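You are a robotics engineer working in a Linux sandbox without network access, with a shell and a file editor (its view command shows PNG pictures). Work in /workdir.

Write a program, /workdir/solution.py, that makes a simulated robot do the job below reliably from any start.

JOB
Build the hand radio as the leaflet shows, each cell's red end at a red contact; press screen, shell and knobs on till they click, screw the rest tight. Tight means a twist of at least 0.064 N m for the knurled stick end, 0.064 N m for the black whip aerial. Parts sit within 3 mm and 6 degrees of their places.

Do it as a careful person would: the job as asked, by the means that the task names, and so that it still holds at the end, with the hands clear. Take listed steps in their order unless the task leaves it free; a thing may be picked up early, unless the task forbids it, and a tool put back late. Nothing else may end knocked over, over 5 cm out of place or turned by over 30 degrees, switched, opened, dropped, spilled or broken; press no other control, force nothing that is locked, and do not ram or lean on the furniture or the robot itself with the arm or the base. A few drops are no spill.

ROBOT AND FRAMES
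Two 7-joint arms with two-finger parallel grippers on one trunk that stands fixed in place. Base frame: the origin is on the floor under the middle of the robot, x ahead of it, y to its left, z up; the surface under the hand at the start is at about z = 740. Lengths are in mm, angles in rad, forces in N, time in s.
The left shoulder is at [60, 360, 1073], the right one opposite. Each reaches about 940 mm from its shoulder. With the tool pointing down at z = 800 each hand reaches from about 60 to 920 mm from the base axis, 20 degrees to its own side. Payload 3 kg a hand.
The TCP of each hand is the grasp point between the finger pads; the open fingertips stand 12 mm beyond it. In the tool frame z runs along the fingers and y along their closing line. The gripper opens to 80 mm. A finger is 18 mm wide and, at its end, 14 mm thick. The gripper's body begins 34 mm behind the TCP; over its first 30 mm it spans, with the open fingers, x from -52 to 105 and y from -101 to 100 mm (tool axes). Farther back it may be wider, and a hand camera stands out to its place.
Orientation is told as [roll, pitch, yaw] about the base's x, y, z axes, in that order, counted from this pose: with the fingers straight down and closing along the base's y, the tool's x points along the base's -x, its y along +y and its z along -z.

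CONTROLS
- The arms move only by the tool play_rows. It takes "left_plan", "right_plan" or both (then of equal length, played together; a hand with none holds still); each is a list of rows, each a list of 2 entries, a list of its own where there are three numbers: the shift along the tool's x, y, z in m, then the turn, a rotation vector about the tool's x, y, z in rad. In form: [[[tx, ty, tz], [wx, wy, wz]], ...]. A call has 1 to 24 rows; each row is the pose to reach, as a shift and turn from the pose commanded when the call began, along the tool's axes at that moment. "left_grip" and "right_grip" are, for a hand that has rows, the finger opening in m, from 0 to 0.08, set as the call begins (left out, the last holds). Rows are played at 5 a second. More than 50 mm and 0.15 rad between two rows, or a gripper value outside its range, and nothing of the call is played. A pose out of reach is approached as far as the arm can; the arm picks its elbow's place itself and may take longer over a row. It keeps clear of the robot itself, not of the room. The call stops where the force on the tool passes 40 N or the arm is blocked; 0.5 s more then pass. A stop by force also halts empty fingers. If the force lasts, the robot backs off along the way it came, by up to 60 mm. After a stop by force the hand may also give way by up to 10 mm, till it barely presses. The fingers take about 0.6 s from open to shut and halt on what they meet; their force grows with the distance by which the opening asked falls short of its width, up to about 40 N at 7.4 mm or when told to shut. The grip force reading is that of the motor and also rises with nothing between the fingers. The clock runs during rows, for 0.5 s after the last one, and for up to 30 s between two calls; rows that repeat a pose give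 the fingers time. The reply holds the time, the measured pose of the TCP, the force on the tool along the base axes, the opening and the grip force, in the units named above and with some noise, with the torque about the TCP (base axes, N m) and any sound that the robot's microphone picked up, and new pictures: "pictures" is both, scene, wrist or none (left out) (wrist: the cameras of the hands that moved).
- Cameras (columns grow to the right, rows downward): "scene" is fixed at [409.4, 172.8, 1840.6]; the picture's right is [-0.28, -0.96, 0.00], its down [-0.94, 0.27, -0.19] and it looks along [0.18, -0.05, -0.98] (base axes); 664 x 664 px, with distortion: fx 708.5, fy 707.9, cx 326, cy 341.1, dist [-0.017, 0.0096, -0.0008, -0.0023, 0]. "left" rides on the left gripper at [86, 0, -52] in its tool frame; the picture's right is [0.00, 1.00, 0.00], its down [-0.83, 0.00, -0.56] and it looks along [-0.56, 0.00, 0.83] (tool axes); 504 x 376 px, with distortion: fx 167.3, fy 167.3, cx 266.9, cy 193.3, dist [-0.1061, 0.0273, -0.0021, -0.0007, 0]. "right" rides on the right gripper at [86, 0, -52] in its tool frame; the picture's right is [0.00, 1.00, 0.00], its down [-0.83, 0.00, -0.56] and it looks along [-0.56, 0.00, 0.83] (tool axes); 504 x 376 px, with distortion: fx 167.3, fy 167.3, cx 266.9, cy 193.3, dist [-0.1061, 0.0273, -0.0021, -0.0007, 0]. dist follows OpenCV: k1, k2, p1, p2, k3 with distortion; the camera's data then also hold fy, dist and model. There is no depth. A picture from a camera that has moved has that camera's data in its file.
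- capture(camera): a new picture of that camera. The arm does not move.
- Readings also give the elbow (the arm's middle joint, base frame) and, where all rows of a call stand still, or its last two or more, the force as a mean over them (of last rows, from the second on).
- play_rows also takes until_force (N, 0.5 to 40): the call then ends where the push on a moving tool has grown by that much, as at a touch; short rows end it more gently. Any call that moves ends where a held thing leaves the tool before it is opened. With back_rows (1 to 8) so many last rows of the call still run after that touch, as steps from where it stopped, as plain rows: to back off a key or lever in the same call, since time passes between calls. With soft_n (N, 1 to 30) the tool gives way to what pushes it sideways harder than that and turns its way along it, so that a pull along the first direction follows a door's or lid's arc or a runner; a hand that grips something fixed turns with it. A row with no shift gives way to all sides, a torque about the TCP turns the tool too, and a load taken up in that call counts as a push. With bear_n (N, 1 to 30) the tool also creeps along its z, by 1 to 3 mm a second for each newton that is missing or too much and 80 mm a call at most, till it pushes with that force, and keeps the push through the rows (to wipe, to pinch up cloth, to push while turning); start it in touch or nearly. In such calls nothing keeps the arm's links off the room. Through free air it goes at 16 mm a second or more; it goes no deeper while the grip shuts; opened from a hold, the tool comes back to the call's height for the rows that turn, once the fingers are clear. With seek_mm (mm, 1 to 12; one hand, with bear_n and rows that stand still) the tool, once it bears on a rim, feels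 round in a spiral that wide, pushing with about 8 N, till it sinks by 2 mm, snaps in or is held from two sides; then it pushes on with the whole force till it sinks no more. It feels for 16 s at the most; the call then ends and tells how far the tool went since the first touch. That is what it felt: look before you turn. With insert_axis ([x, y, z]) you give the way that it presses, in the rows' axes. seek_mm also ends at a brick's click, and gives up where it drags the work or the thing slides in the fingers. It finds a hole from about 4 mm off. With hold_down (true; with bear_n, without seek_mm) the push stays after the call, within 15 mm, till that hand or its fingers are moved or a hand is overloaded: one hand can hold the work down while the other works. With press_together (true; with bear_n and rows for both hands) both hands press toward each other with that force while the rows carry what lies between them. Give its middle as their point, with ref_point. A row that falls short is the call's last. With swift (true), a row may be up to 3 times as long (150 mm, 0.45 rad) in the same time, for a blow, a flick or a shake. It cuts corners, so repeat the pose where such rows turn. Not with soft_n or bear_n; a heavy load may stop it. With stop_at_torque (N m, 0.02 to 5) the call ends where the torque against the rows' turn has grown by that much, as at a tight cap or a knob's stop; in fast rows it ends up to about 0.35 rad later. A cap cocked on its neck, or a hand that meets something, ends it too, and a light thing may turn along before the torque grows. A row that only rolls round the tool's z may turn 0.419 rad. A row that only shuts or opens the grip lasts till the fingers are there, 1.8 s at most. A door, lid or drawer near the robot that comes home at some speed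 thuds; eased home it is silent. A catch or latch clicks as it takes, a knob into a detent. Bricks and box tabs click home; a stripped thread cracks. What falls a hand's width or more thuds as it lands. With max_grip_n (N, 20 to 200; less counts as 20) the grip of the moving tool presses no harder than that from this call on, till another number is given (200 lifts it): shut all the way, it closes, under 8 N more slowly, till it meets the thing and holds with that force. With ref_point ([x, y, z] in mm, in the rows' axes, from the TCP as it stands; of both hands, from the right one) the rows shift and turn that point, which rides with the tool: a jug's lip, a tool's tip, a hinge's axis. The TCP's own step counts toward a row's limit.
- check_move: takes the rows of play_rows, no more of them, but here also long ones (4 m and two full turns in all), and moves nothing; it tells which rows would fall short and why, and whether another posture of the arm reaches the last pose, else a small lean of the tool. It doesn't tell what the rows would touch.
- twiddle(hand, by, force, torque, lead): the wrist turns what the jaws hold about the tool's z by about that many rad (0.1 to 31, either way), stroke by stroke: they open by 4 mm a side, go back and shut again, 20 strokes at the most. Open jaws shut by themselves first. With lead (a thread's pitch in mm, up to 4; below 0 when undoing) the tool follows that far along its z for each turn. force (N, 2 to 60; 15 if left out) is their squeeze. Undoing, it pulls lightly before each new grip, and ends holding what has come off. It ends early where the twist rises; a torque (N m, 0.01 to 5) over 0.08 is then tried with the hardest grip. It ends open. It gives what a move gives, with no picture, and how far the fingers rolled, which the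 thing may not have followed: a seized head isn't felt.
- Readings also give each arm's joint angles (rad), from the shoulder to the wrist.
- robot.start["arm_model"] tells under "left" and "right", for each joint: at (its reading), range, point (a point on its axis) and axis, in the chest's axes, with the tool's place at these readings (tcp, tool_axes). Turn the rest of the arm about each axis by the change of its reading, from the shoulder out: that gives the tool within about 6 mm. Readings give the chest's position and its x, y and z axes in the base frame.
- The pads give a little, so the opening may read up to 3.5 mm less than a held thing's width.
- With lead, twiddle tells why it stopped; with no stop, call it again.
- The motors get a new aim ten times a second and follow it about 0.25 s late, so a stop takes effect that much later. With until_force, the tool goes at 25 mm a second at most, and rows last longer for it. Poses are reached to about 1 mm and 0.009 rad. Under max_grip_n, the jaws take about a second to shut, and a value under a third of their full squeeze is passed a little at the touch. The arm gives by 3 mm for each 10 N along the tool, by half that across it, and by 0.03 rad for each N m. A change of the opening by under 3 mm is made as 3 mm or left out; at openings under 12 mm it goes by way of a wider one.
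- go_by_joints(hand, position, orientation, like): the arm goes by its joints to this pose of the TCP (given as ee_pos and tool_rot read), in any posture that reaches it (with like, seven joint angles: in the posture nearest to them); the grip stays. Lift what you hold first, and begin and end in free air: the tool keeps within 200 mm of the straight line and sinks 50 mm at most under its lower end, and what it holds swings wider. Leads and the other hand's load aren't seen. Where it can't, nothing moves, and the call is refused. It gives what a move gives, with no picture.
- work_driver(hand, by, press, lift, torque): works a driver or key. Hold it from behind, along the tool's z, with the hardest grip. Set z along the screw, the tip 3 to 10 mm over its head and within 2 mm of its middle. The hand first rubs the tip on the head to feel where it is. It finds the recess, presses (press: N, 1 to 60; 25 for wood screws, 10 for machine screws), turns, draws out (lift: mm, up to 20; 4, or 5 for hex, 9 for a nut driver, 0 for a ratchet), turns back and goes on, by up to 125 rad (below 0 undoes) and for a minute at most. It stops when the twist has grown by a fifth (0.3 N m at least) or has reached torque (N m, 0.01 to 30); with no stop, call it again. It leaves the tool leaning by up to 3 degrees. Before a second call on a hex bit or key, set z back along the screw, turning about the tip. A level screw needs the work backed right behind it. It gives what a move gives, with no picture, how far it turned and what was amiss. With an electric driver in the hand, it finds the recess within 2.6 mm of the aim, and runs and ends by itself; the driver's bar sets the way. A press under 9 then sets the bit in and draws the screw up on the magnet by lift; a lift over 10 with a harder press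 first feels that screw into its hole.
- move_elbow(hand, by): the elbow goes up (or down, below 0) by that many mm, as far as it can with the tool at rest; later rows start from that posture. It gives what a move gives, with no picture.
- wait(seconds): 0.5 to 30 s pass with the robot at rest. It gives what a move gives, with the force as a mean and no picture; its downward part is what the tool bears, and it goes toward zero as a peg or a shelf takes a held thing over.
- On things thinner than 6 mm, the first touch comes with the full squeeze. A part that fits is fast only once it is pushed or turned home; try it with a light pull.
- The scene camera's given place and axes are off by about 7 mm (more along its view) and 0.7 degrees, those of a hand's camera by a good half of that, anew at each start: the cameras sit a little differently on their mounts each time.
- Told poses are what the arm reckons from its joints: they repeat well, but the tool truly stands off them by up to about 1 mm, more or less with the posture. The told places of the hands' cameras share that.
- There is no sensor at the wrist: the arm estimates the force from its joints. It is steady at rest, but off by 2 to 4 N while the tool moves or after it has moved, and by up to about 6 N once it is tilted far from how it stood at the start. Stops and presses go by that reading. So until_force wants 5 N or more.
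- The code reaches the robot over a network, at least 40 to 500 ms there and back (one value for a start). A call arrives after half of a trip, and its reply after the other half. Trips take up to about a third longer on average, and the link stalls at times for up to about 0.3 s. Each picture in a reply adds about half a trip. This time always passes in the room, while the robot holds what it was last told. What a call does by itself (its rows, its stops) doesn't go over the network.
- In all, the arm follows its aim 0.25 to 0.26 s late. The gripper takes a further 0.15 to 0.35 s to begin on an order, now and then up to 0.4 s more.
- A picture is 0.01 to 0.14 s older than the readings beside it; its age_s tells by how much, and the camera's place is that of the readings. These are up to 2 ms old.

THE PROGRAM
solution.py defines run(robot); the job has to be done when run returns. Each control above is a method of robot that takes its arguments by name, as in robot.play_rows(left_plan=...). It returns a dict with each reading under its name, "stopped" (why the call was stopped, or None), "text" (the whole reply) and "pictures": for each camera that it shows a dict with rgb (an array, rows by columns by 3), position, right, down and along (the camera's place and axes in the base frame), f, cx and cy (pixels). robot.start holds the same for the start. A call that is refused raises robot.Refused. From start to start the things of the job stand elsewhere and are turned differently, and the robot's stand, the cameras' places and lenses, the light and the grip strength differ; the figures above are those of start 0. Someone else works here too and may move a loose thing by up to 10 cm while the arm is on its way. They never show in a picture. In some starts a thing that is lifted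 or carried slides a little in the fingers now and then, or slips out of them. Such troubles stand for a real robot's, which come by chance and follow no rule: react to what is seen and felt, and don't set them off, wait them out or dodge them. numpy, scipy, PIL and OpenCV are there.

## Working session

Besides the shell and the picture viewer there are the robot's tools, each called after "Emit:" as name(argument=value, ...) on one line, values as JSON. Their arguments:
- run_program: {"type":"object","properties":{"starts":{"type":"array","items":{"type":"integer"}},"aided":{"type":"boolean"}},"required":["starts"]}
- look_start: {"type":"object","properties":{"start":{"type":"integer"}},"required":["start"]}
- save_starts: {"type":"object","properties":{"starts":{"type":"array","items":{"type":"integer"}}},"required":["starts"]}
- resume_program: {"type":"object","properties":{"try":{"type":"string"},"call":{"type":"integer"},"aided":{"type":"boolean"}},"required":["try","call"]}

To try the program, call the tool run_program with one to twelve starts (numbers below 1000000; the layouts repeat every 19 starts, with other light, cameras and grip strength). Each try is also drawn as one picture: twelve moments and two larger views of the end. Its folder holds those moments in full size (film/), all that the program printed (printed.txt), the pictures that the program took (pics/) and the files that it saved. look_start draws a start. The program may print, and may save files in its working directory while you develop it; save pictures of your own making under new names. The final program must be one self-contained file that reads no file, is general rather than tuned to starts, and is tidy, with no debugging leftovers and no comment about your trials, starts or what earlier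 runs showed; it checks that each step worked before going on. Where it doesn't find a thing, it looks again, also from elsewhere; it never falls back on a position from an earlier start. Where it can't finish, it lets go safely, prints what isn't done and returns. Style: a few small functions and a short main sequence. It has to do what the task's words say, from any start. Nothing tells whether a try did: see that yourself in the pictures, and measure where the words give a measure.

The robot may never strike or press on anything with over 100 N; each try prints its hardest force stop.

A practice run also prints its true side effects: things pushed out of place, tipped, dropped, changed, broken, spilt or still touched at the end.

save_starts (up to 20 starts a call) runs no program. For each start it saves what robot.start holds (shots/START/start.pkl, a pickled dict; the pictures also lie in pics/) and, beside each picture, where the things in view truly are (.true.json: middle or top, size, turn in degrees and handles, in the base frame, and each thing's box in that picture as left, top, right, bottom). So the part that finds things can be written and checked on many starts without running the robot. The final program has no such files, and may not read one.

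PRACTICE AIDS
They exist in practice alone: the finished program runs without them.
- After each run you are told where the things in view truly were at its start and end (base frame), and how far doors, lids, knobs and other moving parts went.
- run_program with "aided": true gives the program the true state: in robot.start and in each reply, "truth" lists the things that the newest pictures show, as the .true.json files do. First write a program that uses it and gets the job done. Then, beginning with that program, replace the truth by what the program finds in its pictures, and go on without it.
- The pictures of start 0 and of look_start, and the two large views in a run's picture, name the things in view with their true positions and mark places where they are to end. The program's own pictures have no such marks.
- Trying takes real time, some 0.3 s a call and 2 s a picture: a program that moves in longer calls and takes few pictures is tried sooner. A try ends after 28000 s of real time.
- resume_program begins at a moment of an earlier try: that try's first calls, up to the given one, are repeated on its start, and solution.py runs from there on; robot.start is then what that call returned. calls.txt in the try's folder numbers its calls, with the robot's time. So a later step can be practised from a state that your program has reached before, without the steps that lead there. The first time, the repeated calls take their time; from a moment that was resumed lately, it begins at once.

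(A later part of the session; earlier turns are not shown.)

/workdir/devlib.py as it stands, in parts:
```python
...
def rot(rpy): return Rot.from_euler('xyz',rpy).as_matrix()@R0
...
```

Emit:
run_program(starts=[8,2], aided=true)

```text
start 8: the program crashed; ended at 208 s after 90 calls; force stops 2, the hardest at 40 N; side effects: none; picture: runs/004_start8/film.png
truly, at the start (base frame, mm): round cell middle [439.0, 114.0, 749.0], turned -37.0 degrees; red stick gimbal middle [628.0, 465.0, 764.0], turned -3.0 degrees; trim pot middle [496.0, 160.0, 761.0], turned -88.0 degrees; round cell middle [589.0, 305.0, 758.0], turned -90.0 degrees; blue stick gimbal middle [665.0, 240.0, 773.0], turned -90.0 degrees; trim pot middle [535.0, 73.0, 770.0], turned 118.0 degrees; small speaker middle [735.0, 24.0, 758.0], turned 162.0 degrees; main circuit board middle [631.0, 165.0, 761.0], turned -90.0 degrees; sender module middle [850.0, 347.0, 760.0], turned -15.0 degrees; radio screen middle [710.0, 376.0, 761.0], turned 163.0 degrees; upper radio shell middle [655.0, -245.0, 769.0], turned -90.0 degrees; orange trim knob middle [529.0, -21.0, 756.0], turned -156.0 degrees; orange trim knob middle [570.0, -371.0, 756.0], turned -146.0 degrees; knurled stick end middle [477.0, -107.0, 746.0], turned 70.0 degrees; knurled stick end middle [407.0, -200.0, 746.0], turned -66.0 degrees; black whip aerial middle [755.0, -160.0, 790.0], turned -90.0 degrees
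truly, at the end (base frame, mm): round cell middle [439.0, 114.0, 749.0], turned -37.0 degrees; red stick gimbal middle [628.0, 465.0, 764.0], turned -3.0 degrees; trim pot middle [498.0, 162.0, 761.0], turned -87.0 degrees; round cell middle [589.0, 305.0, 758.0], turned -90.0 degrees; trim pot middle [535.0, 73.0, 770.0], turned 118.0 degrees; small speaker middle [735.0, 24.0, 758.0], turned 162.0 degrees; radio screen middle [710.0, 376.0, 761.0], turned 163.0 degrees; upper radio shell middle [655.0, -245.0, 769.0], turned -90.0 degrees; orange trim knob middle [529.0, -21.0, 756.0], turned -156.0 degrees; orange trim knob middle [570.0, -371.0, 756.0], turned -146.0 degrees; knurled stick end middle [477.0, -107.0, 746.0], turned 70.0 degrees; knurled stick end middle [407.0, -200.0, 746.0], turned -66.0 degrees; black whip aerial middle [755.0, -160.0, 790.0], turned -90.0 degrees; lower radio shell middle [650.0, 0.0, 759.0], turned -90.0 degrees; blue kit board middle [650.0, 0.0, 749.0], turned -90.0 degrees; hand radio leaflet middle [905.0, -4.0, 873.0], turned -88.0 degrees
84.3 err [ 0.2  1.4 10.5] [ 0.011 -0.001  0.007] F [-1.2, -1.0, 6.1] w 79.8 stopped in row 19 (left hand): the force on the tool passed its limit at 40 N (the readings are from after the stop); the commanded pose is now the measured one [1.258, 0.548, -0.497, 2.438, 1.009, -0.024, -0.152]
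path left n=17 dt=5.5 clk=189.3 err [0.8 0.4 9.9] [ 0.006 -0.002  0.002] F [-0.9, 1.1, 0.1] w 80.1 stopped in row 17 (left hand): the force on the tool passed its limit at 40 N (the readings are from after the stop); the commanded pose is now the measured one [1.824, 0.848, -1.077, 2.459, 0.829, 0.595, 1.374]
path left n=24 dt=6.0 clk=195.7 err [0.1 0.1 0.9] [-0.01   0.001 -0.   ] F [0.1, 0.9, 1.2] w 80.1 None [1.274, 0.208, -0.588, 2.52, 0.855, 0.379, -1.154]
path left n=6 dt=3.4 clk=197.7 err [-0.2  0.4 -0. ] [ 0.001 -0.003 -0.003] F [-1.8, 0.1, 1.1] w 80.1 None [1.079, 0.449, -0.344, 2.382, 1.426, 0.374, -2.079]
path left n=14 dt=4.7 clk=202.0 err [-0.8 -0.1  0.5] [0.006 0.003 0.005] F [0.1, -1.0, -1.4] w 80.1 None [0.538, -0.457, -0.593, 2.658, -0.326, 0.901, 0.208]
path right n=24 dt=6.4 clk=207.4 err [-10.2 -45.8  18.9] [0.128 0.007 0.348] F [0.5, -0.2, 0.8] w 80.1 None [1.841, 1.721, -1.689, 2.079, 1.45, 1.988, 2.073]
Traceback (most recent call last):
  File "solution.py", line 32, in run
    views('right',n,t['centre'],[(a+k*np.pi/2,.35,50) for k in range(4)],t['foot_top_z'][1]+25)
    ~~~~~^^^^^^^^^^^^^^^^^^^^^^^^^^^^^^^^^^^^^^^^^^^^^^^^^^^^^^^^^^^^^^^^^^^^^^^^^^^^^^^^^^^^^^
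  File "solution.py", line 17, in views
    goto(b,h,p,R,z); look(b,h,tag)
    ~~~~^^^^^^^^^^^
  File "/workdir/devlib.py", line 75, in goto
    return path(b,h,[([p0[0],p0[1],max(z,p0[2])],Ra),([p[0],p[1],max(z,p[2])],R),(p,R)])
  File "/workdir/devlib.py", line 68, in path
    r=b.call('play_rows',**{h+'_plan':[[list(Ra.T@(q-p0)/1000),list(Rot.from_matrix(Ra.T@Q).as_rotvec())] for q,Q in ch]},**k)
  File "/workdir/devlib.py", line 12, in call
    t=time.time(); r=getattr(s.r,name)(**k)
                     ~~~~~~~~~~~~~~~~~^^^^^
Refused: row 1 steps farther than a row can; nothing moved

start 2: the program ran to its end; ended at 199 s after 98 calls; force stops 1, the hardest at 51 N; side effects: radio pot1 is still touched; picture: runs/004_start2/film.png
truly, at the start (base frame, mm): round cell middle [460.0, 391.0, 749.0], turned -130.0 degrees; red stick gimbal middle [665.0, 315.0, 773.0], turned -90.0 degrees; trim pot middle [434.0, 109.0, 761.0], turned 80.0 degrees; round cell middle [589.0, 305.0, 758.0], turned -90.0 degrees; blue stick gimbal middle [670.0, 380.0, 773.0], turned 94.0 degrees; trim pot middle [540.0, -23.0, 770.0], turned 42.0 degrees; small speaker middle [647.0, 118.0, 758.0], turned -110.0 degrees; main circuit board middle [631.0, 165.0, 761.0], turned -90.0 degrees; sender module middle [858.0, 291.0, 760.0], turned 149.0 degrees; radio screen middle [823.0, 333.0, 760.0], turned -167.0 degrees; upper radio shell middle [655.0, -245.0, 769.0], turned -90.0 degrees; orange trim knob middle [465.0, -125.0, 747.0], turned -140.0 degrees; orange trim knob middle [490.0, -393.0, 747.0], turned 56.0 degrees; knurled stick end middle [481.0, -85.0, 746.0], turned 84.0 degrees; knurled stick end middle [495.0, -271.0, 746.0], turned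 -86.0 degrees; black whip aerial middle [755.0, -160.0, 790.0], turned -90.0 degrees
truly, at the end (base frame, mm): round cell middle [460.0, 391.0, 749.0], turned -130.0 degrees; red stick gimbal middle [665.0, 315.0, 773.0], turned -90.0 degrees; trim pot middle [434.0, 109.0, 761.0], turned 80.0 degrees; round cell middle [589.0, 305.0, 758.0], turned -90.0 degrees; blue stick gimbal middle [670.0, 380.0, 773.0], turned 94.0 degrees; trim pot middle [540.0, -23.0, 770.0], turned 43.0 degrees; small speaker middle [647.0, 118.0, 758.0], turned -110.0 degrees; main circuit board middle [631.0, 165.0, 761.0], turned -90.0 degrees; sender module middle [858.0, 291.0, 760.0], turned 149.0 degrees; radio screen middle [823.0, 333.0, 760.0], turned -167.0 degrees; upper radio shell middle [655.0, -245.0, 769.0], turned -90.0 degrees; orange trim knob middle [465.0, -125.0, 747.0], turned -140.0 degrees; orange trim knob middle [490.0, -393.0, 747.0], turned 56.0 degrees; knurled stick end middle [481.0, -85.0, 746.0], turned 84.0 degrees; knurled stick end middle [495.0, -271.0, 746.0], turned -86.0 degrees; black whip aerial middle [755.0, -160.0, 790.0], turned -90.0 degrees
  0.003 -0.008] F [-0.6, -0.3, -2.0] w 80.0 None [1.236, 0.192, -0.541, 2.536, 0.827, 0.363, -1.133]
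path left n=6 dt=2.1 clk=142.4 err [ 0.5  0.3 -0.5] [-0.001 -0.007  0.005] F [0.6, 0.1, -1.0] w 80.0 None [1.07, 0.372, -0.333, 2.431, 1.347, 0.353, -2.009]
path left n=19 dt=5.1 clk=147.0 err [0.7 0.4 1.2] [ 0.003 -0.001 -0.003] F [0.7, -0.6, -2.9] w 80.0 None [0.707, 0.508, -0.559, 2.419, 1.93, 0.185, -1.656]
path left n=17 dt=4.2 clk=151.2 err [-0.6 -0.3  0.1] [0.003 0.002 0.001] F [0.2, 0.4, -0.9] w 80.0 None [1.166, 0.796, -0.948, 2.56, 1.246, 0.284, 0.44]
path left n=24 dt=6.0 clk=156.9 err [0.7 0.1 0.4] [-0.002  0.005  0.002] F [1.2, 1.5, -2.0] w 80.0 None [1.072, 0.065, -1.054, 2.683, 0.679, 0.489, -1.662]
path left n=6 dt=2.0 clk=158.7 err [-0.7  0.1 -0.4] [-0.002  0.001  0.002] F [0.8, -0.3, -0.4] w 80.0 None [0.88, 0.435, -0.792, 2.557, 1.335, 0.67, -2.595]
path left n=14 dt=4.7 clk=162.4 err [0. 0. 1.] [ 0.    -0.005  0.   ] F [0.1, -0.9, -1.2] w 80.0 None [0.515, -0.454, -0.574, 2.663, -0.312, 0.887, 0.188]
path right n=24 dt=7.4 clk=167.8 err [-0.1 -2.7 30.5] [0.004 0.006 0.012] F [0.0, 0.3, -1.3] w 80.0 None [1.995, 1.721, -1.487, 2.311, 1.435, 1.794, 2.072]
path right n=20 dt=4.9 clk=172.7 err [ 0.3 -0.2 -0.3] [-0.    -0.003 -0.002] F [2.5, -1.9, 1.0] w 80.0 None [1.969, 1.45, -1.232, 2.339, 1.517, 0.942, 0.595]
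path right n=20 dt=5.2 clk=177.5 err [-0.6 -0.4  0.2] [ 0.001  0.005 -0.004] F [3.0, -1.5, 1.8] w 80.0 None [1.901, 1.253, -1.206, 2.325, 1.951, 0.953, -1.257]
path right n=20 dt=5.0 clk=182.3 err [ 0.3 -0.1  0.5] [ 0.    -0.005  0.002] F [-1.9, -2.2, -1.0] w 80.0 None [1.834, 1.087, -1.236, 2.337, 1.583, 1.319, -2.714]
path right n=12 dt=4.2 clk=185.8 err [ 3.2  0.4 18.1] [ 0.011 -0.045 -0.006] F [-0.9, -0.8, 2.7] w 80.0 stopped in row 12 (right hand): the force on the tool passed its limit at 51 N (the readings are from after the stop); the commanded pose is now the measured one [1.873, 1.148, -1.232, 2.255, 1.838, 1.108, -1.937]
skip knurled stick end 3.0368728984701336
path right n=24 dt=7.0 clk=191.4 err [ 0.4 -0.  -0.1] [0.003 0.011 0.002] F [0.3, 0.6, -0.8] w 80.0 None [1.981, 1.335, -1.47, 2.262, 1.272, 1.321, 0.7]
path right n=9 dt=2.5 clk=193.9 err [ 0.4 -0.9 -0.3] [-0.006 -0.004  0.   ] F [-0.5, 0.4, -0.3] w 80.0 None [1.929, 1.426, -1.283, 2.218, 1.253, 1.21, 1.524]
path right n=20 dt=5.4 clk=198.7 err [0.2 0.4 4.3] [ 0.013 -0.003 -0.   ] F [-1.0, -2.0, 12.2] w 80.0 None [1.861, 1.267, -1.155, 2.213, 1.674, 0.719, -0.25]
```

```bash
cd /workdir; ls runs; ls -la --time-style=full-iso runs/*start8 runs/*start2| head -30
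```

```text
002_start14
003_start0
004_start2
004_start8
runs/004_start2:
total 25384
drwxr-xr-x 4 agent agent     4096 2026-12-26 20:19:21.710565169 +0000 .
drwxr-xr-x 6 agent agent     4096 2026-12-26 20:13:54.694551376 +0000 ..
-rw-r--r-- 1 agent agent     1902 1970-01-01 00:00:00.000000000 +0000 calls.txt
drwxr-xr-x 2 agent agent     4096 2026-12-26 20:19:21.698565168 +0000 film
-rw-r--r-- 1 agent agent  1306010 1970-01-01 00:00:00.000000000 +0000 film.png
-rw-r--r-- 1 agent agent 24648819 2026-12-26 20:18:42.866563530 +0000 log.pkl
drwxr-xr-x 2 agent agent     4096 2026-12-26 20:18:42.843092412 +0000 pics
-rw-r--r-- 1 agent agent     8905 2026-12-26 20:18:41.584539901 +0000 printed.txt
-rw-r--r-- 1 agent agent     1803 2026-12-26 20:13:54.701064766 +0000 solution.py

runs/004_start8:
total 1308
drwxr-xr-x 4 agent agent    4096 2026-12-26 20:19:10.562564698 +0000 .
drwxr-xr-x 6 agent agent    4096 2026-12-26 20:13:54.694551376 +0000 ..
-rw-r--r-- 1 agent agent    1730 1970-01-01 00:00:00.000000000 +0000 calls.txt
drwxr-xr-x 2 agent agent    4096 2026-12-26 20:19:10.550564698 +0000 film
-rw-r--r-- 1 agent agent 1298797 1970-01-01 00:00:00.000000000 +0000 film.png
drwxr-xr-x 2 agent agent    4096 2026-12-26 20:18:32.125981646 +0000 pics
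-rw-r--r-- 1 agent agent    9581 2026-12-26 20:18:45.007098969 +0000 printed.txt
-rw-r--r-- 1 agent agent    1803 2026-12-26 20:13:53.261941357 +0000 solution.py
```

```bash
cd /workdir; cut -c1-200 runs/004_start2/printed.txt | sed 's/w 80.0//; s/dt=[0-9.]* //; s/F \[[^]]*\]//' | head -48; python3 -c "
import cv2,numpy as np,pickle
L=pickle.load(open('runs/004_start2/log.pkl','rb'))
print([(i,t) for i,(t,h,r) in enumerate(L)])
ims=[r['pictures'][h]['rgb'][:,:,::-1] for t,h,r in L if t=='tray']
ims=[cv2.resize(i[:260],None,fx=1.3,fy=1.3,interpolation=cv2.INTER_CUBIC) for i in ims[1:13]]
cv2.imwrite('v/a.png',np.vstack([np.hstack(ims[i:i+3]) for i in range(0,12,3)]))
"
```

```text
path left n=4 clk=1.5 err [-0.4 -0.1 -0.3] [-0.004 -0.005 -0.   ]   None [-0.009, -0.387, -0.044, 2.674, -0.017, 0.848, -0.038]
path right n=10 clk=4.3 err [-0.3 -0.3  0.4] [-0.     0.002  0.002]   None [0.415, 0.784, 0.136, 1.456, -0.12, 0.913, 0.585]
path right n=14 clk=7.9 err [ 0.5  0.  -0. ] [-0.002 -0.002 -0.003]   None [0.264, 0.801, 0.401, 1.491, -0.363, 0.923, -0.723]
path right n=24 clk=13.6 err [ 0.  -0.2  0.1] [ 0.004 -0.004 -0.001]   None [0.641, 0.663, -0.157, 1.676, 0.136, 0.81, 1.923]
path right n=1 clk=14.4 err [-0.4 -0.1  0.1] [-0.003  0.004 -0.001]   None [0.642, 0.667, -0.159, 1.667, 0.131, 0.822, 1.929]
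path right n=11 clk=17.0 err [10.7 -4.2 -0. ] [-0.003  0.004  0.413]   None [1.508, 1.543, -1.538, 1.618, 1.539, 1.539, 2.079]
path right n=10 clk=19.8 err [-0.2 -0.2 -0.2] [ 0.004 -0.002  0.002]   None [1.419, 1.456, -1.358, 1.421, 1.121, 1.374, 1.585]
path right n=17 clk=24.1 err [ 0.4 -0.3  0.8] [ 0.    -0.004  0.003]   None [1.477, 1.29, -1.178, 1.639, 1.314, 0.871, -0.065]
path right n=17 clk=28.4 err [ 0.1 -0.5 -0.3] [-0.     0.009 -0.001]   None [1.272, 1.056, -0.969, 1.599, 1.328, 1.052, -1.67]
path right n=16 clk=32.5 err [-0.5  0.3 -0.2] [-0.    -0.008 -0.004]   None [1.372, 1.339, -1.133, 1.415, 1.243, 1.082, 0.079]
path right n=4 clk=34.1 err [ 0.7 -0.6 -0.1] [-0.002  0.004  0.007]   None [1.379, 1.306, -1.138, 1.531, 1.265, 1.07, -0.035]
path right n=3 clk=35.5 err [-0.2  0.5 -0.1] [ 0.005 -0.001 -0.002]   None [1.379, 1.26, -1.127, 1.642, 1.281, 1.026, -0.129]
path right n=4 clk=37.1 err [-0.2 -0.1  0.1] [-0.002  0.002 -0.002]   None [1.19, 1.34, -1.122, 1.37, 1.237, 1.096, -0.061]
path right n=4 clk=38.8 err [ 0.3 -0.4  0.1] [-0.004  0.002 -0.   ]   None [1.178, 1.384, -1.131, 1.241, 1.225, 1.133, 0.044]
path right n=4 clk=40.4 err [-0.5  0.9 -0. ] [ 0.005 -0.001 -0.   ]   None [1.141, 1.414, -1.112, 1.086, 1.189, 1.15, 0.159]
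path right n=10 clk=43.2 err [ 0.1 -0.5  0.4] [-0.002 -0.002 -0.002]   None [1.161, 1.161, -1.232, 1.756, 1.201, 1.187, -0.45]
path right n=5 clk=45.1 err [ 0.2 -0.4  0.6] [ 0.    -0.003  0.005]   None [1.45, 1.089, -1.251, 2.135, 1.592, 0.738, -0.728]
path right n=17 clk=49.3 err [ 0.2  0.4 -0.2] [-0.002  0.005 -0.003]   None [1.154, 0.915, -1.159, 1.946, 1.309, 1.171, -2.124]
path right n=24 clk=54.9 err [-0.3 -0.2 -0.5] [-0.    -0.005 -0.001]   None [1.382, 1.351, -1.41, 1.901, 1.225, 1.237, 0.625]
path right n=5 clk=56.5 err [-0.2  0.2  0.4] [ 0.002  0.    -0.001]   None [1.403, 1.433, -1.445, 1.883, 1.208, 1.264, 1.101]
path right n=14 clk=60.3 err [ 0.5 -0.7 -0.6] [0.002 0.    0.002]   None [1.99, 1.077, -2.086, 2.731, 0.918, 1.307, -0.785]
path left n=11 clk=63.3 err [-0.2 -0.2  0.9] [ 0.     0.004 -0.002]   None [0.346, 0.595, -0.065, 2.065, -0.398, 0.164, 0.679]
path left n=17 clk=67.5 err [ 0.1  0.3 -0.3] [-0.005 -0.006  0.003]   None [0.693, 0.611, -0.382, 1.993, -0.229, 0.618, 1.864]
path left n=24 clk=73.1 err [ 0.5 -0.5 -0.5] [ 0.005 -0.001 -0.002]   None [-0.101, 0.515, 0.447, 2.053, 0.009, 0.513, -0.794]
path left n=6 clk=75.0 err [-0.7  0.5 -0.4] [-0.001  0.003 -0.   ]   None [-0.232, 0.675, 0.576, 2.04, -0.028, 0.408, -1.257]
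path left n=19 clk=79.6 err [-0.5 -0.1  0.6] [ 0.    -0.001  0.004]   None [0.066, 0.997, -0.042, 1.314, 0.037, 0.48, 0.024]
path left n=17 clk=83.8 err [0.5 0.7 0.2] [-0.    -0.004 -0.001]   None [0.361, 1.087, -0.483, 1.192, 0.103, 0.862, 1.368]
path left n=24 clk=89.5 err [ 0.4 -0.9 -0.1] [-0.     0.004 -0.003]   None [-0.141, 0.958, 0.255, 1.19, 0.044, 0.977, -1.093]
path left n=6 clk=91.3 err [-0.2 -0.4 -0.4] [0.003 0.    0.003]   None [-0.22, 1.065, 0.375, 1.169, 0.026, 0.923, -1.546]
path left n=18 clk=95.7 err [0.3 0.8 1.1] [-0.    -0.004 -0.003]   None [0.194, 0.6, -0.106, 2.061, 0.162, 0.133, -0.044]
path left n=15 clk=99.5 err [-0.2  0.5 -0.7] [-0.     0.003  0.005]   None [0.782, 0.745, -0.73, 2.002, 0.241, 0.531, 1.3]
path left n=24 clk=105.2 err [-0.4 -0.5 -0.1] [-0.004 -0.    -0.003]   None [-0.019, 0.482, 0.113, 2.007, 0.374, 0.635, -1.4]
path left n=4 clk=106.7 err [-0.4  0.2 -0.6] [0.003 0.    0.001]   None [-0.122, 0.576, 0.227, 1.991, 0.414, 0.576, -1.782]
path left n=18 clk=111.2 err [ 0.5 -0.3  1. ] [ 0.003 -0.001 -0.002]   None [0.251, 1.187, -0.281, 0.988, 0.323, 0.653, -0.04]
skip sender module 1.3
skip sender module -1.5
path left n=11 clk=114.3 err [-0.  -0.1 -0.2] [-0.004  0.004 -0.001]   None [0.768, 0.707, -0.367, 1.951, 0.325, 0.22, 0.211]
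path left n=17 clk=118.5 err [-0.3 -0.1  0.1] [-0.    -0.004  0.003]   None [1.178, 0.911, -0.848, 1.838, 0.44, 0.752, 1.496]
path left n=24 clk=124.1 err [ 0.5 -0.4 -0.1] [-0.004 -0.    -0.003]   None [0.497, 0.545, -0.099, 1.913, 0.475, 0.606, -1.038]
path left n=6 clk=126.1 err [-0.3  1.   0.5] [0.003 0.002 0.   ]   None [0.356, 0.642, 0.063, 1.894, 0.571, 0.517, -1.585]
path left n=19 clk=130.7 err [-0.7 -0.5 -0.5] [ 0.002 -0.003  0.003]   None [1.206, 0.457, -0.499, 2.555, 0.431, -0.082, 0.346]
path left n=17 clk=135.0 err [ 0.5 -0.3  0.4] [-0.001  0.004  0.001]   None [1.841, 0.768, -1.089, 2.473, 0.712, 0.59, 1.468]
path left n=24 clk=140.6 err [-0.5 -0.1 -0.2] [-0.002  0.003 -0.008]   None [1.236, 0.192, -0.541, 2.536, 0.827, 0.363, -1.133]
path left n=6 clk=142.4 err [ 0.5  0.3 -0.5] [-0.001 -0.007  0.005]   None [1.07, 0.372, -0.333, 2.431, 1.347, 0.353, -2.009]
path left n=19 clk=147.0 err [0.7 0.4 1.2] [ 0.003 -0.001 -0.003]   None [0.707, 0.508, -0.559, 2.419, 1.93, 0.185, -1.656]
path left n=17 clk=151.2 err [-0.6 -0.3  0.1] [0.003 0.002 0.001]   None [1.166, 0.796, -0.948, 2.56, 1.246, 0.284, 0.44]
path left n=24 clk=156.9 err [0.7 0.1 0.4] [-0.002  0.005  0.002]   None [1.072, 0.065, -1.054, 2.683, 0.679, 0.489, -1.662]
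path left n=6 clk=158.7 err [-0.7  0.1 -0.4] [-0.002  0.001  0.002]   None [0.88, 0.435, -0.792, 2.557, 1.335, 0.67, -2.595]
[(0, 'tray'), (1, 'tray'), (2, 'tray'), (3, 'tray'), (4, 'tray'), (5, 'tray'), (6, 'tray'), (7, 'tray'), (8, 'tray'), (9, 'tray'), (10, 'tray'), (11, 'tray'), (12, 'tray'), (13, 'shell'), (14, 'shell'), (15, 'shell'), (16, 'shell'), (17, 'main circuit board'), (18, 'main circuit board'), (19, 'main circuit board'), (20, 'radio screen'), (21, 'radio screen'), (22, 'radio screen'), (23, 'red stick gimbal'), (24, 'red stick gimbal'), (25, 'red stick gimbal'), (26, 'sender module'), (27, 'small speaker'), (28, 'small speaker'), (29, 'small speaker'), (30, 'trim pot'), (31, 'trim pot'), (32, 'trim pot'), (33, 'round cell'), (34, 'round cell'), (35, 'round cell'), (36, 'orange trim knob'), (37, 'orange trim knob'), (38, 'orange trim knob'), (39, 'orange trim knob'), (40, 'knurled stick end'), (41, 'knurled stick end'), (42, 'knurled stick end')]
```

View /workdir/v/a.png

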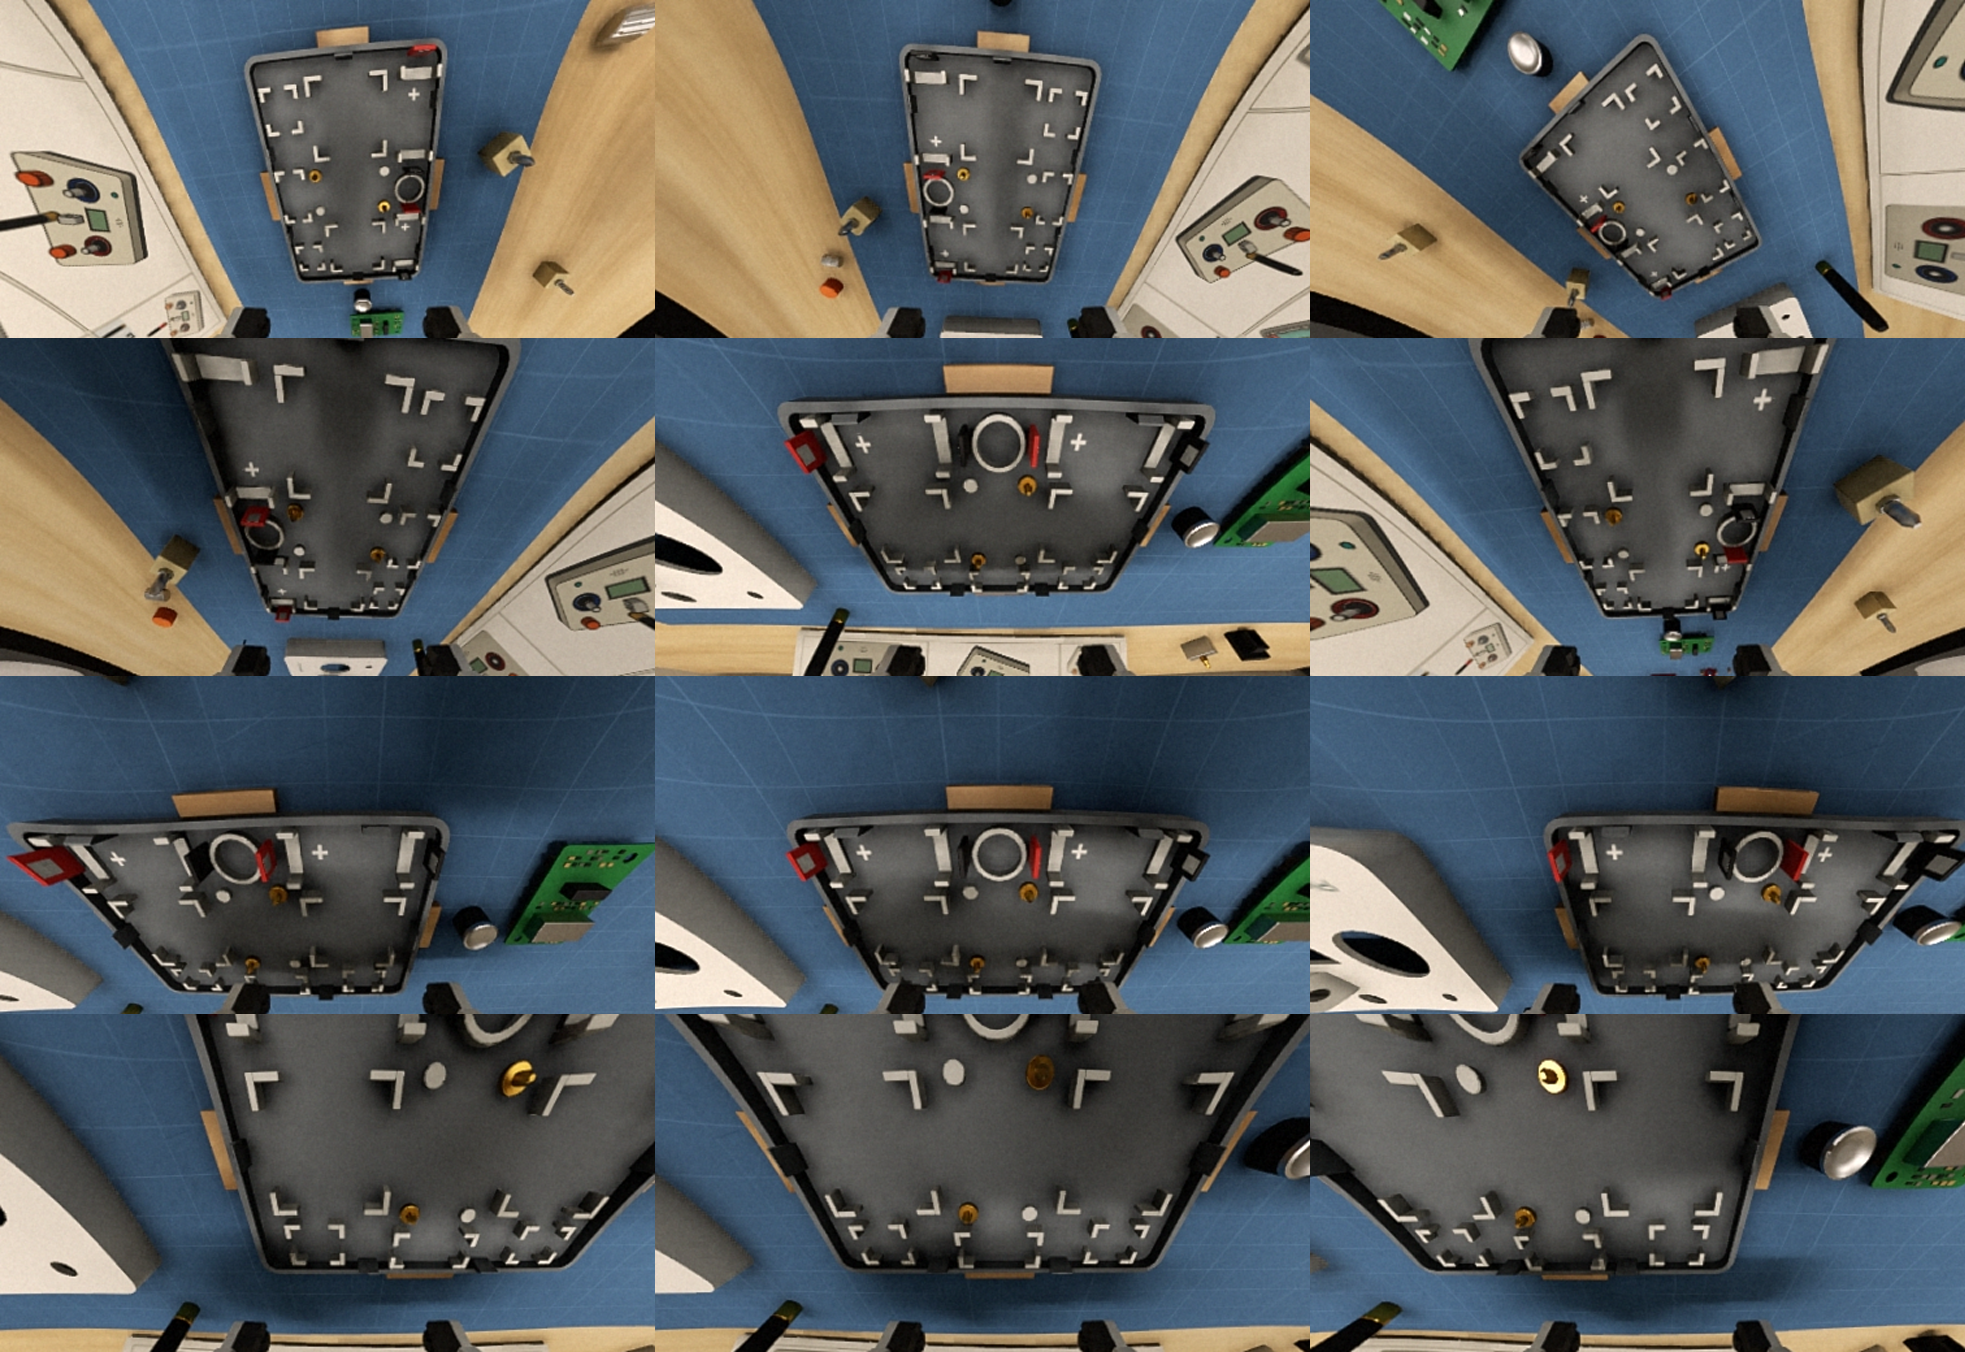

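```bash
cd /workdir; cat > dv.py <<'EOF'
import numpy as np,cv2,pickle,json
def Kof(p): return np.array([[p['f'],0,p['cx']],[0,p['fy'],p['cy']],[0,0,1.]])
def proj(p,X):
    X=np.atleast_2d(np.array(X,float))
    c=(X-p['position'])@np.array([p['right'],p['down'],p['along']]).T
    return cv2.projectPoints(c,np.zeros(3),np.zeros(3),Kof(p),np.array(p['dist'],float))[0][:,0]
def virt(p,T,half,n=400):
    """virtual upright pinhole view centred on T"""
    T=np.array(T,float); d=T-p['position']; d/=np.linalg.norm(d)
    up=np.array([0,0,1.]) if abs(d[2])<.995 else np.array(p['down'])
    r=np.cross(d,up); r/=np.linalg.norm(r); dn=np.cross(d,r)
    g=(np.arange(n)+.5-n/2)/n*2*half
    X=T+g[None,:,None]*r+g[:,None,None]*dn
    uv=proj(p,X.reshape(-1,3)).reshape(n,n,2).astype(np.float32)
    return cv2.remap(np.ascontiguousarray(p['rgb'][:,:,::-1]),uv[...,0],uv[...,1],cv2.INTER_CUBIC)
def grid(ims,c):
    ims=list(ims)
    while len(ims)%c: ims.append(np.zeros_like(ims[0]))
    return np.vstack([np.hstack(ims[i:i+c]) for i in range(0,len(ims),c)])
def truth(s):
    d={}
    for c in ['scene','left','right']:
        for t in json.load(open(f'/workdir/shots/{s%19}/pics/000_{c}.true.json'))['things']:
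            d[(t['name'],tuple(t['centre']))]=t
    return list(d.values())
def gam(im,g=.7): return (255*(im/255.)**g).astype(np.uint8)
EOF
python3 -c "
from dv import *
L=pickle.load(open('runs/004_start2/log.pkl','rb'))
T=truth(2)
ims=[]
for t,h,r in L[17:]:
    o=min([x for x in T if x['name']==t],key=lambda t:t['centre'][0])
    ims.append(gam(virt(r['pictures'][h],o['centre'],max(o['size'])*.75,300)))
cv2.imwrite('v/a.png',grid(ims,6))
"
```

```text
(no output)
```

View /workdir/v/a.png

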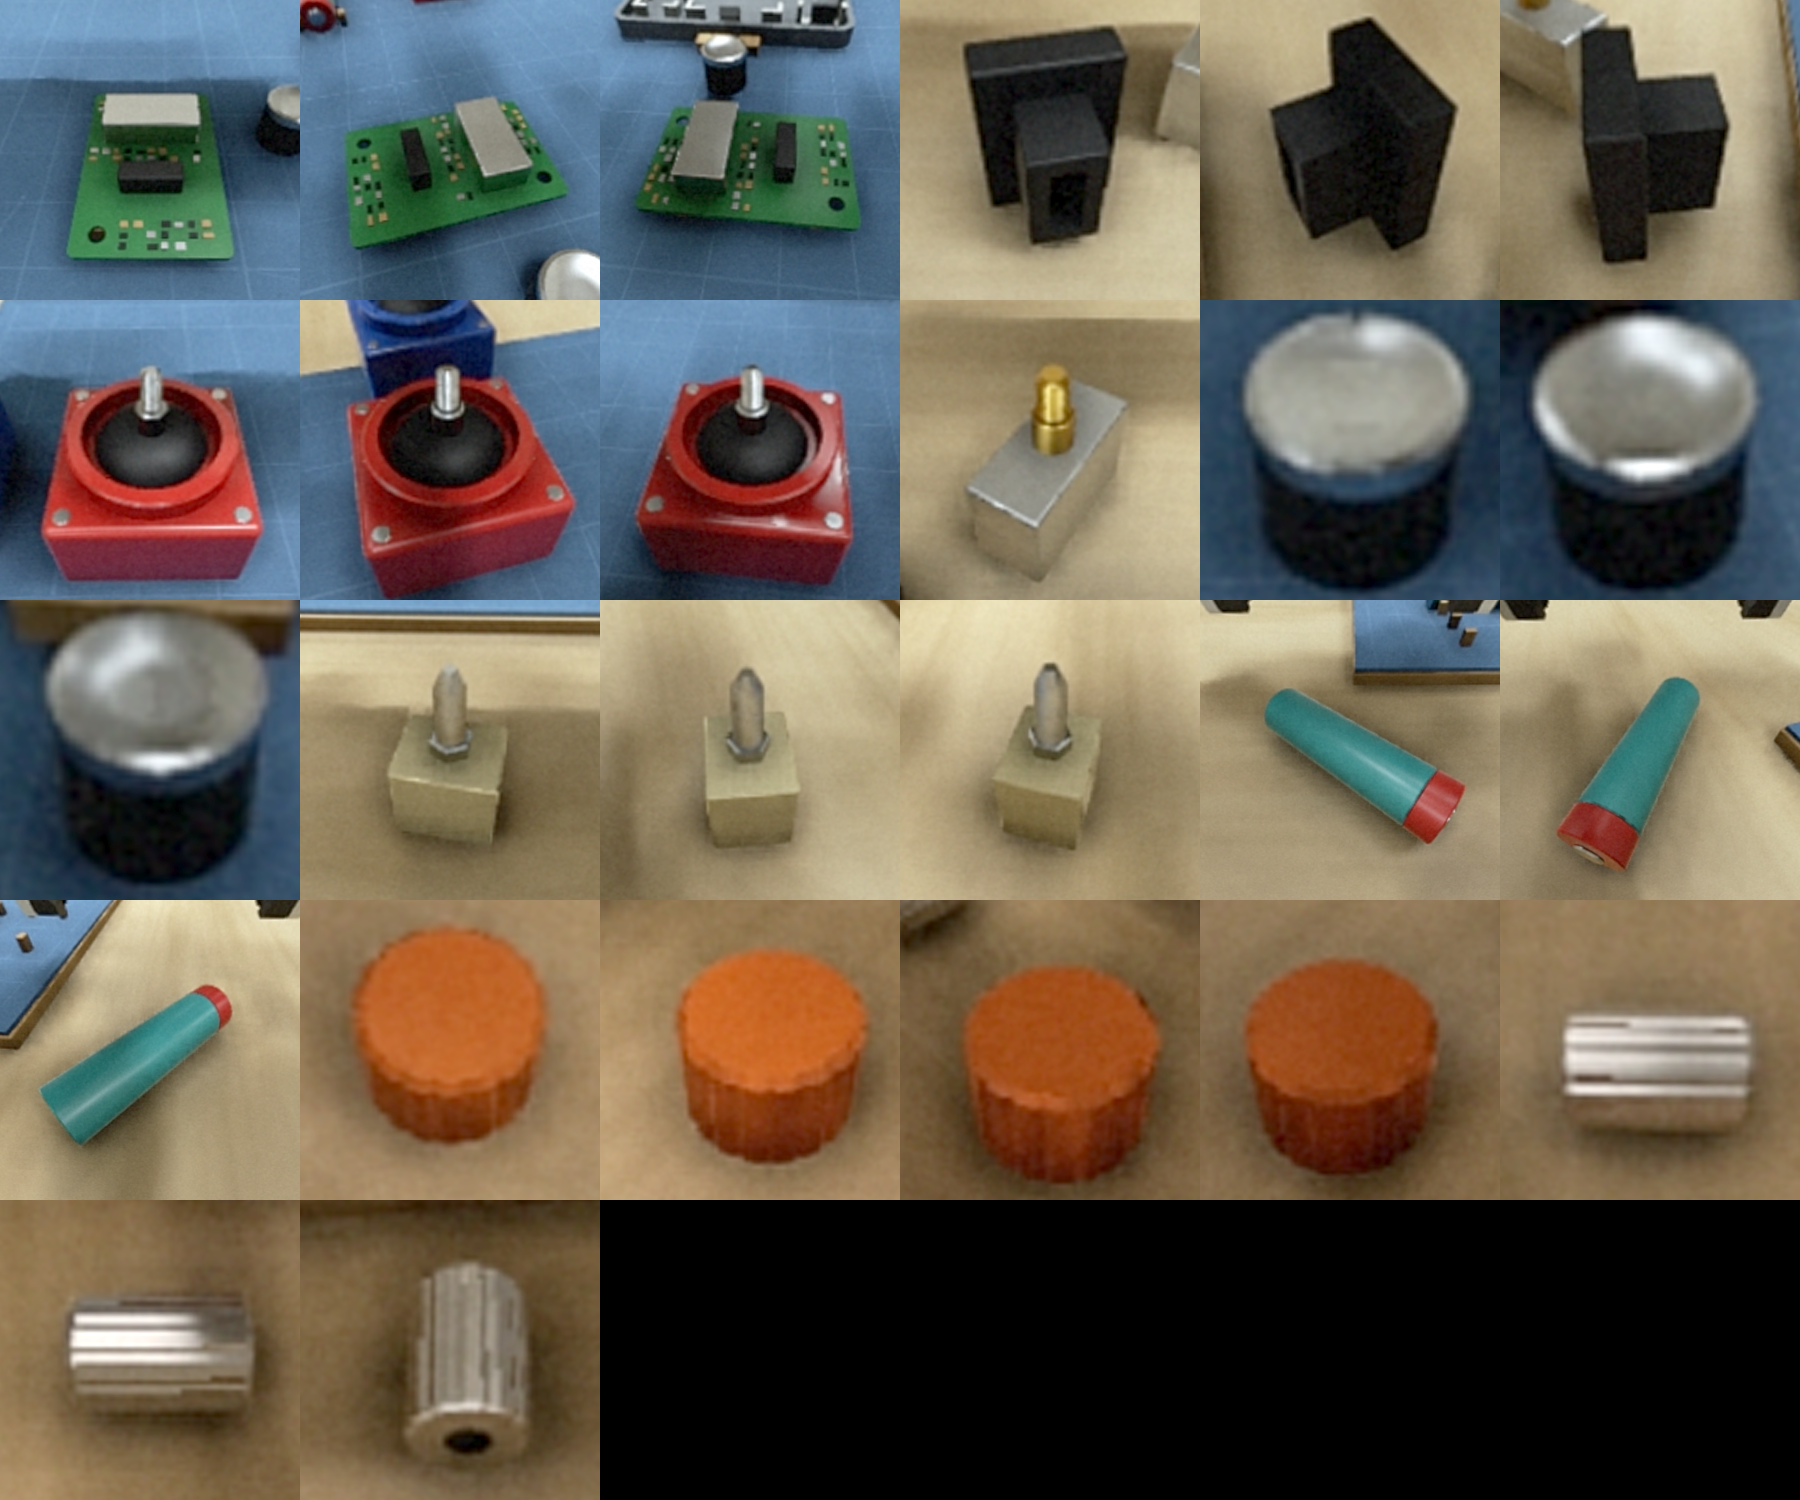

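```bash
cd /workdir; python3 -c "
from dv import *
from devlib import *
for s in range(19):
    S=pickle.load(open(f'shots/{s}/start.pkl','rb'))
    o=[]
    for h in['left','right']:
        p=S['pictures'][h]; R=rot(S[h+'_tool_rot']); 
        o.append((np.round(R.T@(p['position']-S[h+'_ee_pos']),1).tolist(),np.round(R.T@p['along'],3).tolist(),p['f'],p['cx'],p['cy'],p['dist'][:2].tolist(),p['rgb'].shape[:2]))
    print(s,o[0],o[1][2:5],np.round(S['left_ee_pos']),np.round(S['right_ee_pos']),S['chest position'])
L=pickle.load(open('runs/004_start2/log.pkl','rb'))
def ortho(p,c,z,hx,hy,res=.2):
    xs=c[0]+hx-np.arange(int(2*hx/res))*res; ys=c[1]+hy-np.arange(int(2*hy/res))*res
    X=np.stack([*np.meshgrid(xs,ys,indexing='ij'),np.full((len(xs),len(ys)),z)],-1)
    uv=proj(p,X.reshape(-1,3)).reshape(len(xs),len(ys),2).astype(np.float32)
    return cv2.remap(np.ascontiguousarray(p['rgb'][:,:,::-1]),uv[...,0],uv[...,1],cv2.INTER_CUBIC)
im=gam(ortho(L[0][2]['pictures']['right'],(650,0),759,70,100,.125))
for x in range(-60,61,20): cv2.line(im,(0,int((70-x)*8)),(30,int((70-x)*8)),(0,255,255)); cv2.putText(im,str(x),(30,int((70-x)*8)),0,.5,(0,255,255))
for y in range(-80,81,20): cv2.line(im,(int((100-y)*8),0),(int((100-y)*8),30),(0,255,255)); cv2.putText(im,str(y),(int((100-y)*8),45),0,.5,(0,255,255))
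cv2.imwrite('v/a.png',im)
"
```

```text
0 ([85.9, 1.1, -49.6], [-0.561, 0.0, 0.828], 167.3, 266.9, 193.3, [-0.1061, 0.0273], (376, 504)) (167.3, 266.9, 193.3) [ 445.  338. 1007.] [480. -70. 998.] [0.1, -0.2, 1073.1]
1 ([86.9, 0.6, -50.3], [-0.563, 0.0, 0.827], 167.3, 266.9, 193.3, [-0.1061, 0.0273], (376, 504)) (167.3, 266.9, 193.3) [492. 212. 991.] [ 605. -221.  999.] [-0.0, -0.1, 1073.1]
2 ([87.1, -0.4, -50.4], [-0.564, -0.001, 0.826], 167.3, 266.9, 193.3, [-0.1061, 0.0273], (376, 504)) (167.3, 266.9, 193.3) [592. 283. 986.] [ 533. -187. 1091.] [0.1, -0.0, 1073.0]
3 ([86.6, 0.8, -49.8], [-0.561, 0.001, 0.828], 167.3, 266.9, 193.3, [-0.1061, 0.0273], (376, 504)) (167.3, 266.9, 193.3) [ 561.  202. 1001.] [ 567. -306. 1091.] [-0.1, -0.2, 1072.8]
4 ([86.0, -0.8, -49.9], [-0.562, 0.002, 0.827], 167.3, 266.9, 193.3, [-0.1061, 0.0273], (376, 504)) (167.3, 266.9, 193.3) [ 530.  318. 1001.] [ 480.  -69. 1040.] [-0.1, -0.2, 1073.1]
5 ([86.8, 0.9, -49.8], [-0.563, 0.001, 0.827], 167.3, 266.9, 193.3, [-0.1061, 0.0273], (376, 504)) (167.3, 266.9, 193.3) [ 488.  199. 1060.] [ 655. -185. 1069.] [-0.2, 0.0, 1072.9]
6 ([87.1, -0.9, -49.9], [-0.562, -0.001, 0.827], 167.3, 266.9, 193.3, [-0.1061, 0.0273], (376, 504)) (167.3, 266.9, 193.3) [ 522.  263. 1037.] [ 512. -201. 1048.] [-0.0, -0.1, 1073.1]
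7 ([86.2, -1.0, -49.7], [-0.562, -0.001, 0.827], 167.3, 266.9, 193.3, [-0.1061, 0.0273], (376, 504)) (167.3, 266.9, 193.3) [ 409.  368. 1058.] [ 655. -111. 1040.] [0.0, 0.1, 1073.0]
8 ([85.7, -0.5, -49.7], [-0.561, -0.0, 0.828], 167.3, 266.9, 193.3, [-0.1061, 0.0273], (376, 504)) (167.3, 266.9, 193.3) [ 469.  226. 1010.] [ 649. -191. 1061.] [-0.0, 0.2, 1072.8]
9 ([85.4, 0.1, -50.0], [-0.561, -0.002, 0.828], 167.3, 266.9, 193.3, [-0.1061, 0.0273], (376, 504)) (167.3, 266.9, 193.3) [ 487.  251. 1070.] [ 624. -242. 1078.] [-0.2, 0.1, 1073.1]
10 ([85.7, 0.5, -50.0], [-0.563, -0.0, 0.826], 167.3, 266.9, 193.3, [-0.1061, 0.0273], (376, 504)) (167.3, 266.9, 193.3) [ 541.  244. 1070.] [ 618. -201. 1061.] [-0.1, -0.1, 1072.9]
11 ([86.3, -1.0, -49.9], [-0.564, -0.001, 0.826], 167.3, 266.9, 193.3, [-0.1061, 0.0273], (376, 504)) (167.3, 266.9, 193.3) [ 449.  290. 1049.] [ 506. -154. 1000.] [0.1, -0.1, 1073.1]
12 ([86.9, 1.0, -49.8], [-0.562, -0.001, 0.827], 167.3, 266.9, 193.3, [-0.1061, 0.0273], (376, 504)) (167.3, 266.9, 193.3) [486. 256. 998.] [ 505. -195. 1003.] [-0.0, 0.1, 1073.1]
13 ([87.6, -0.2, -49.9], [-0.562, 0.0, 0.827], 167.3, 266.9, 193.3, [-0.1061, 0.0273], (376, 504)) (167.3, 266.9, 193.3) [518. 404. 991.] [ 409.  -38. 1085.] [-0.0, 0.0, 1073.0]
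14 ([86.5, 1.1, -50.1], [-0.562, -0.0, 0.827], 167.3, 266.9, 193.3, [-0.1061, 0.0273], (376, 504)) (167.3, 266.9, 193.3) [ 468.  274. 1034.] [ 606. -173. 1043.] [-0.0, -0.0, 1073.1]
15 ([86.2, -0.9, -49.6], [-0.562, 0.0, 0.827], 167.3, 266.9, 193.3, [-0.1061, 0.0273], (376, 504)) (167.3, 266.9, 193.3) [ 530.  381. 1082.] [ 526. -119. 1044.] [-0.1, 0.0, 1073.0]
16 ([86.6, -0.9, -50.1], [-0.562, 0.001, 0.827], 167.3, 266.9, 193.3, [-0.1061, 0.0273], (376, 504)) (167.3, 266.9, 193.3) [ 455.  284. 1002.] [ 566. -189. 1030.] [-0.0, 0.1, 1072.9]
17 ([87.4, 0.0, -50.3], [-0.563, -0.0, 0.826], 167.3, 266.9, 193.3, [-0.1061, 0.0273], (376, 504)) (167.3, 266.9, 193.3) [ 558.  259. 1032.] [ 562. -306. 1000.] [0.1, -0.2, 1073.0]
18 ([86.4, 0.4, -49.2], [-0.562, -0.001, 0.827], 167.3, 266.9, 193.3, [-0.1061, 0.0273], (376, 504)) (167.3, 266.9, 193.3) [ 544.  354. 1032.] [ 621.  -36. 1062.] [-0.1, 0.1, 1072.9]
```

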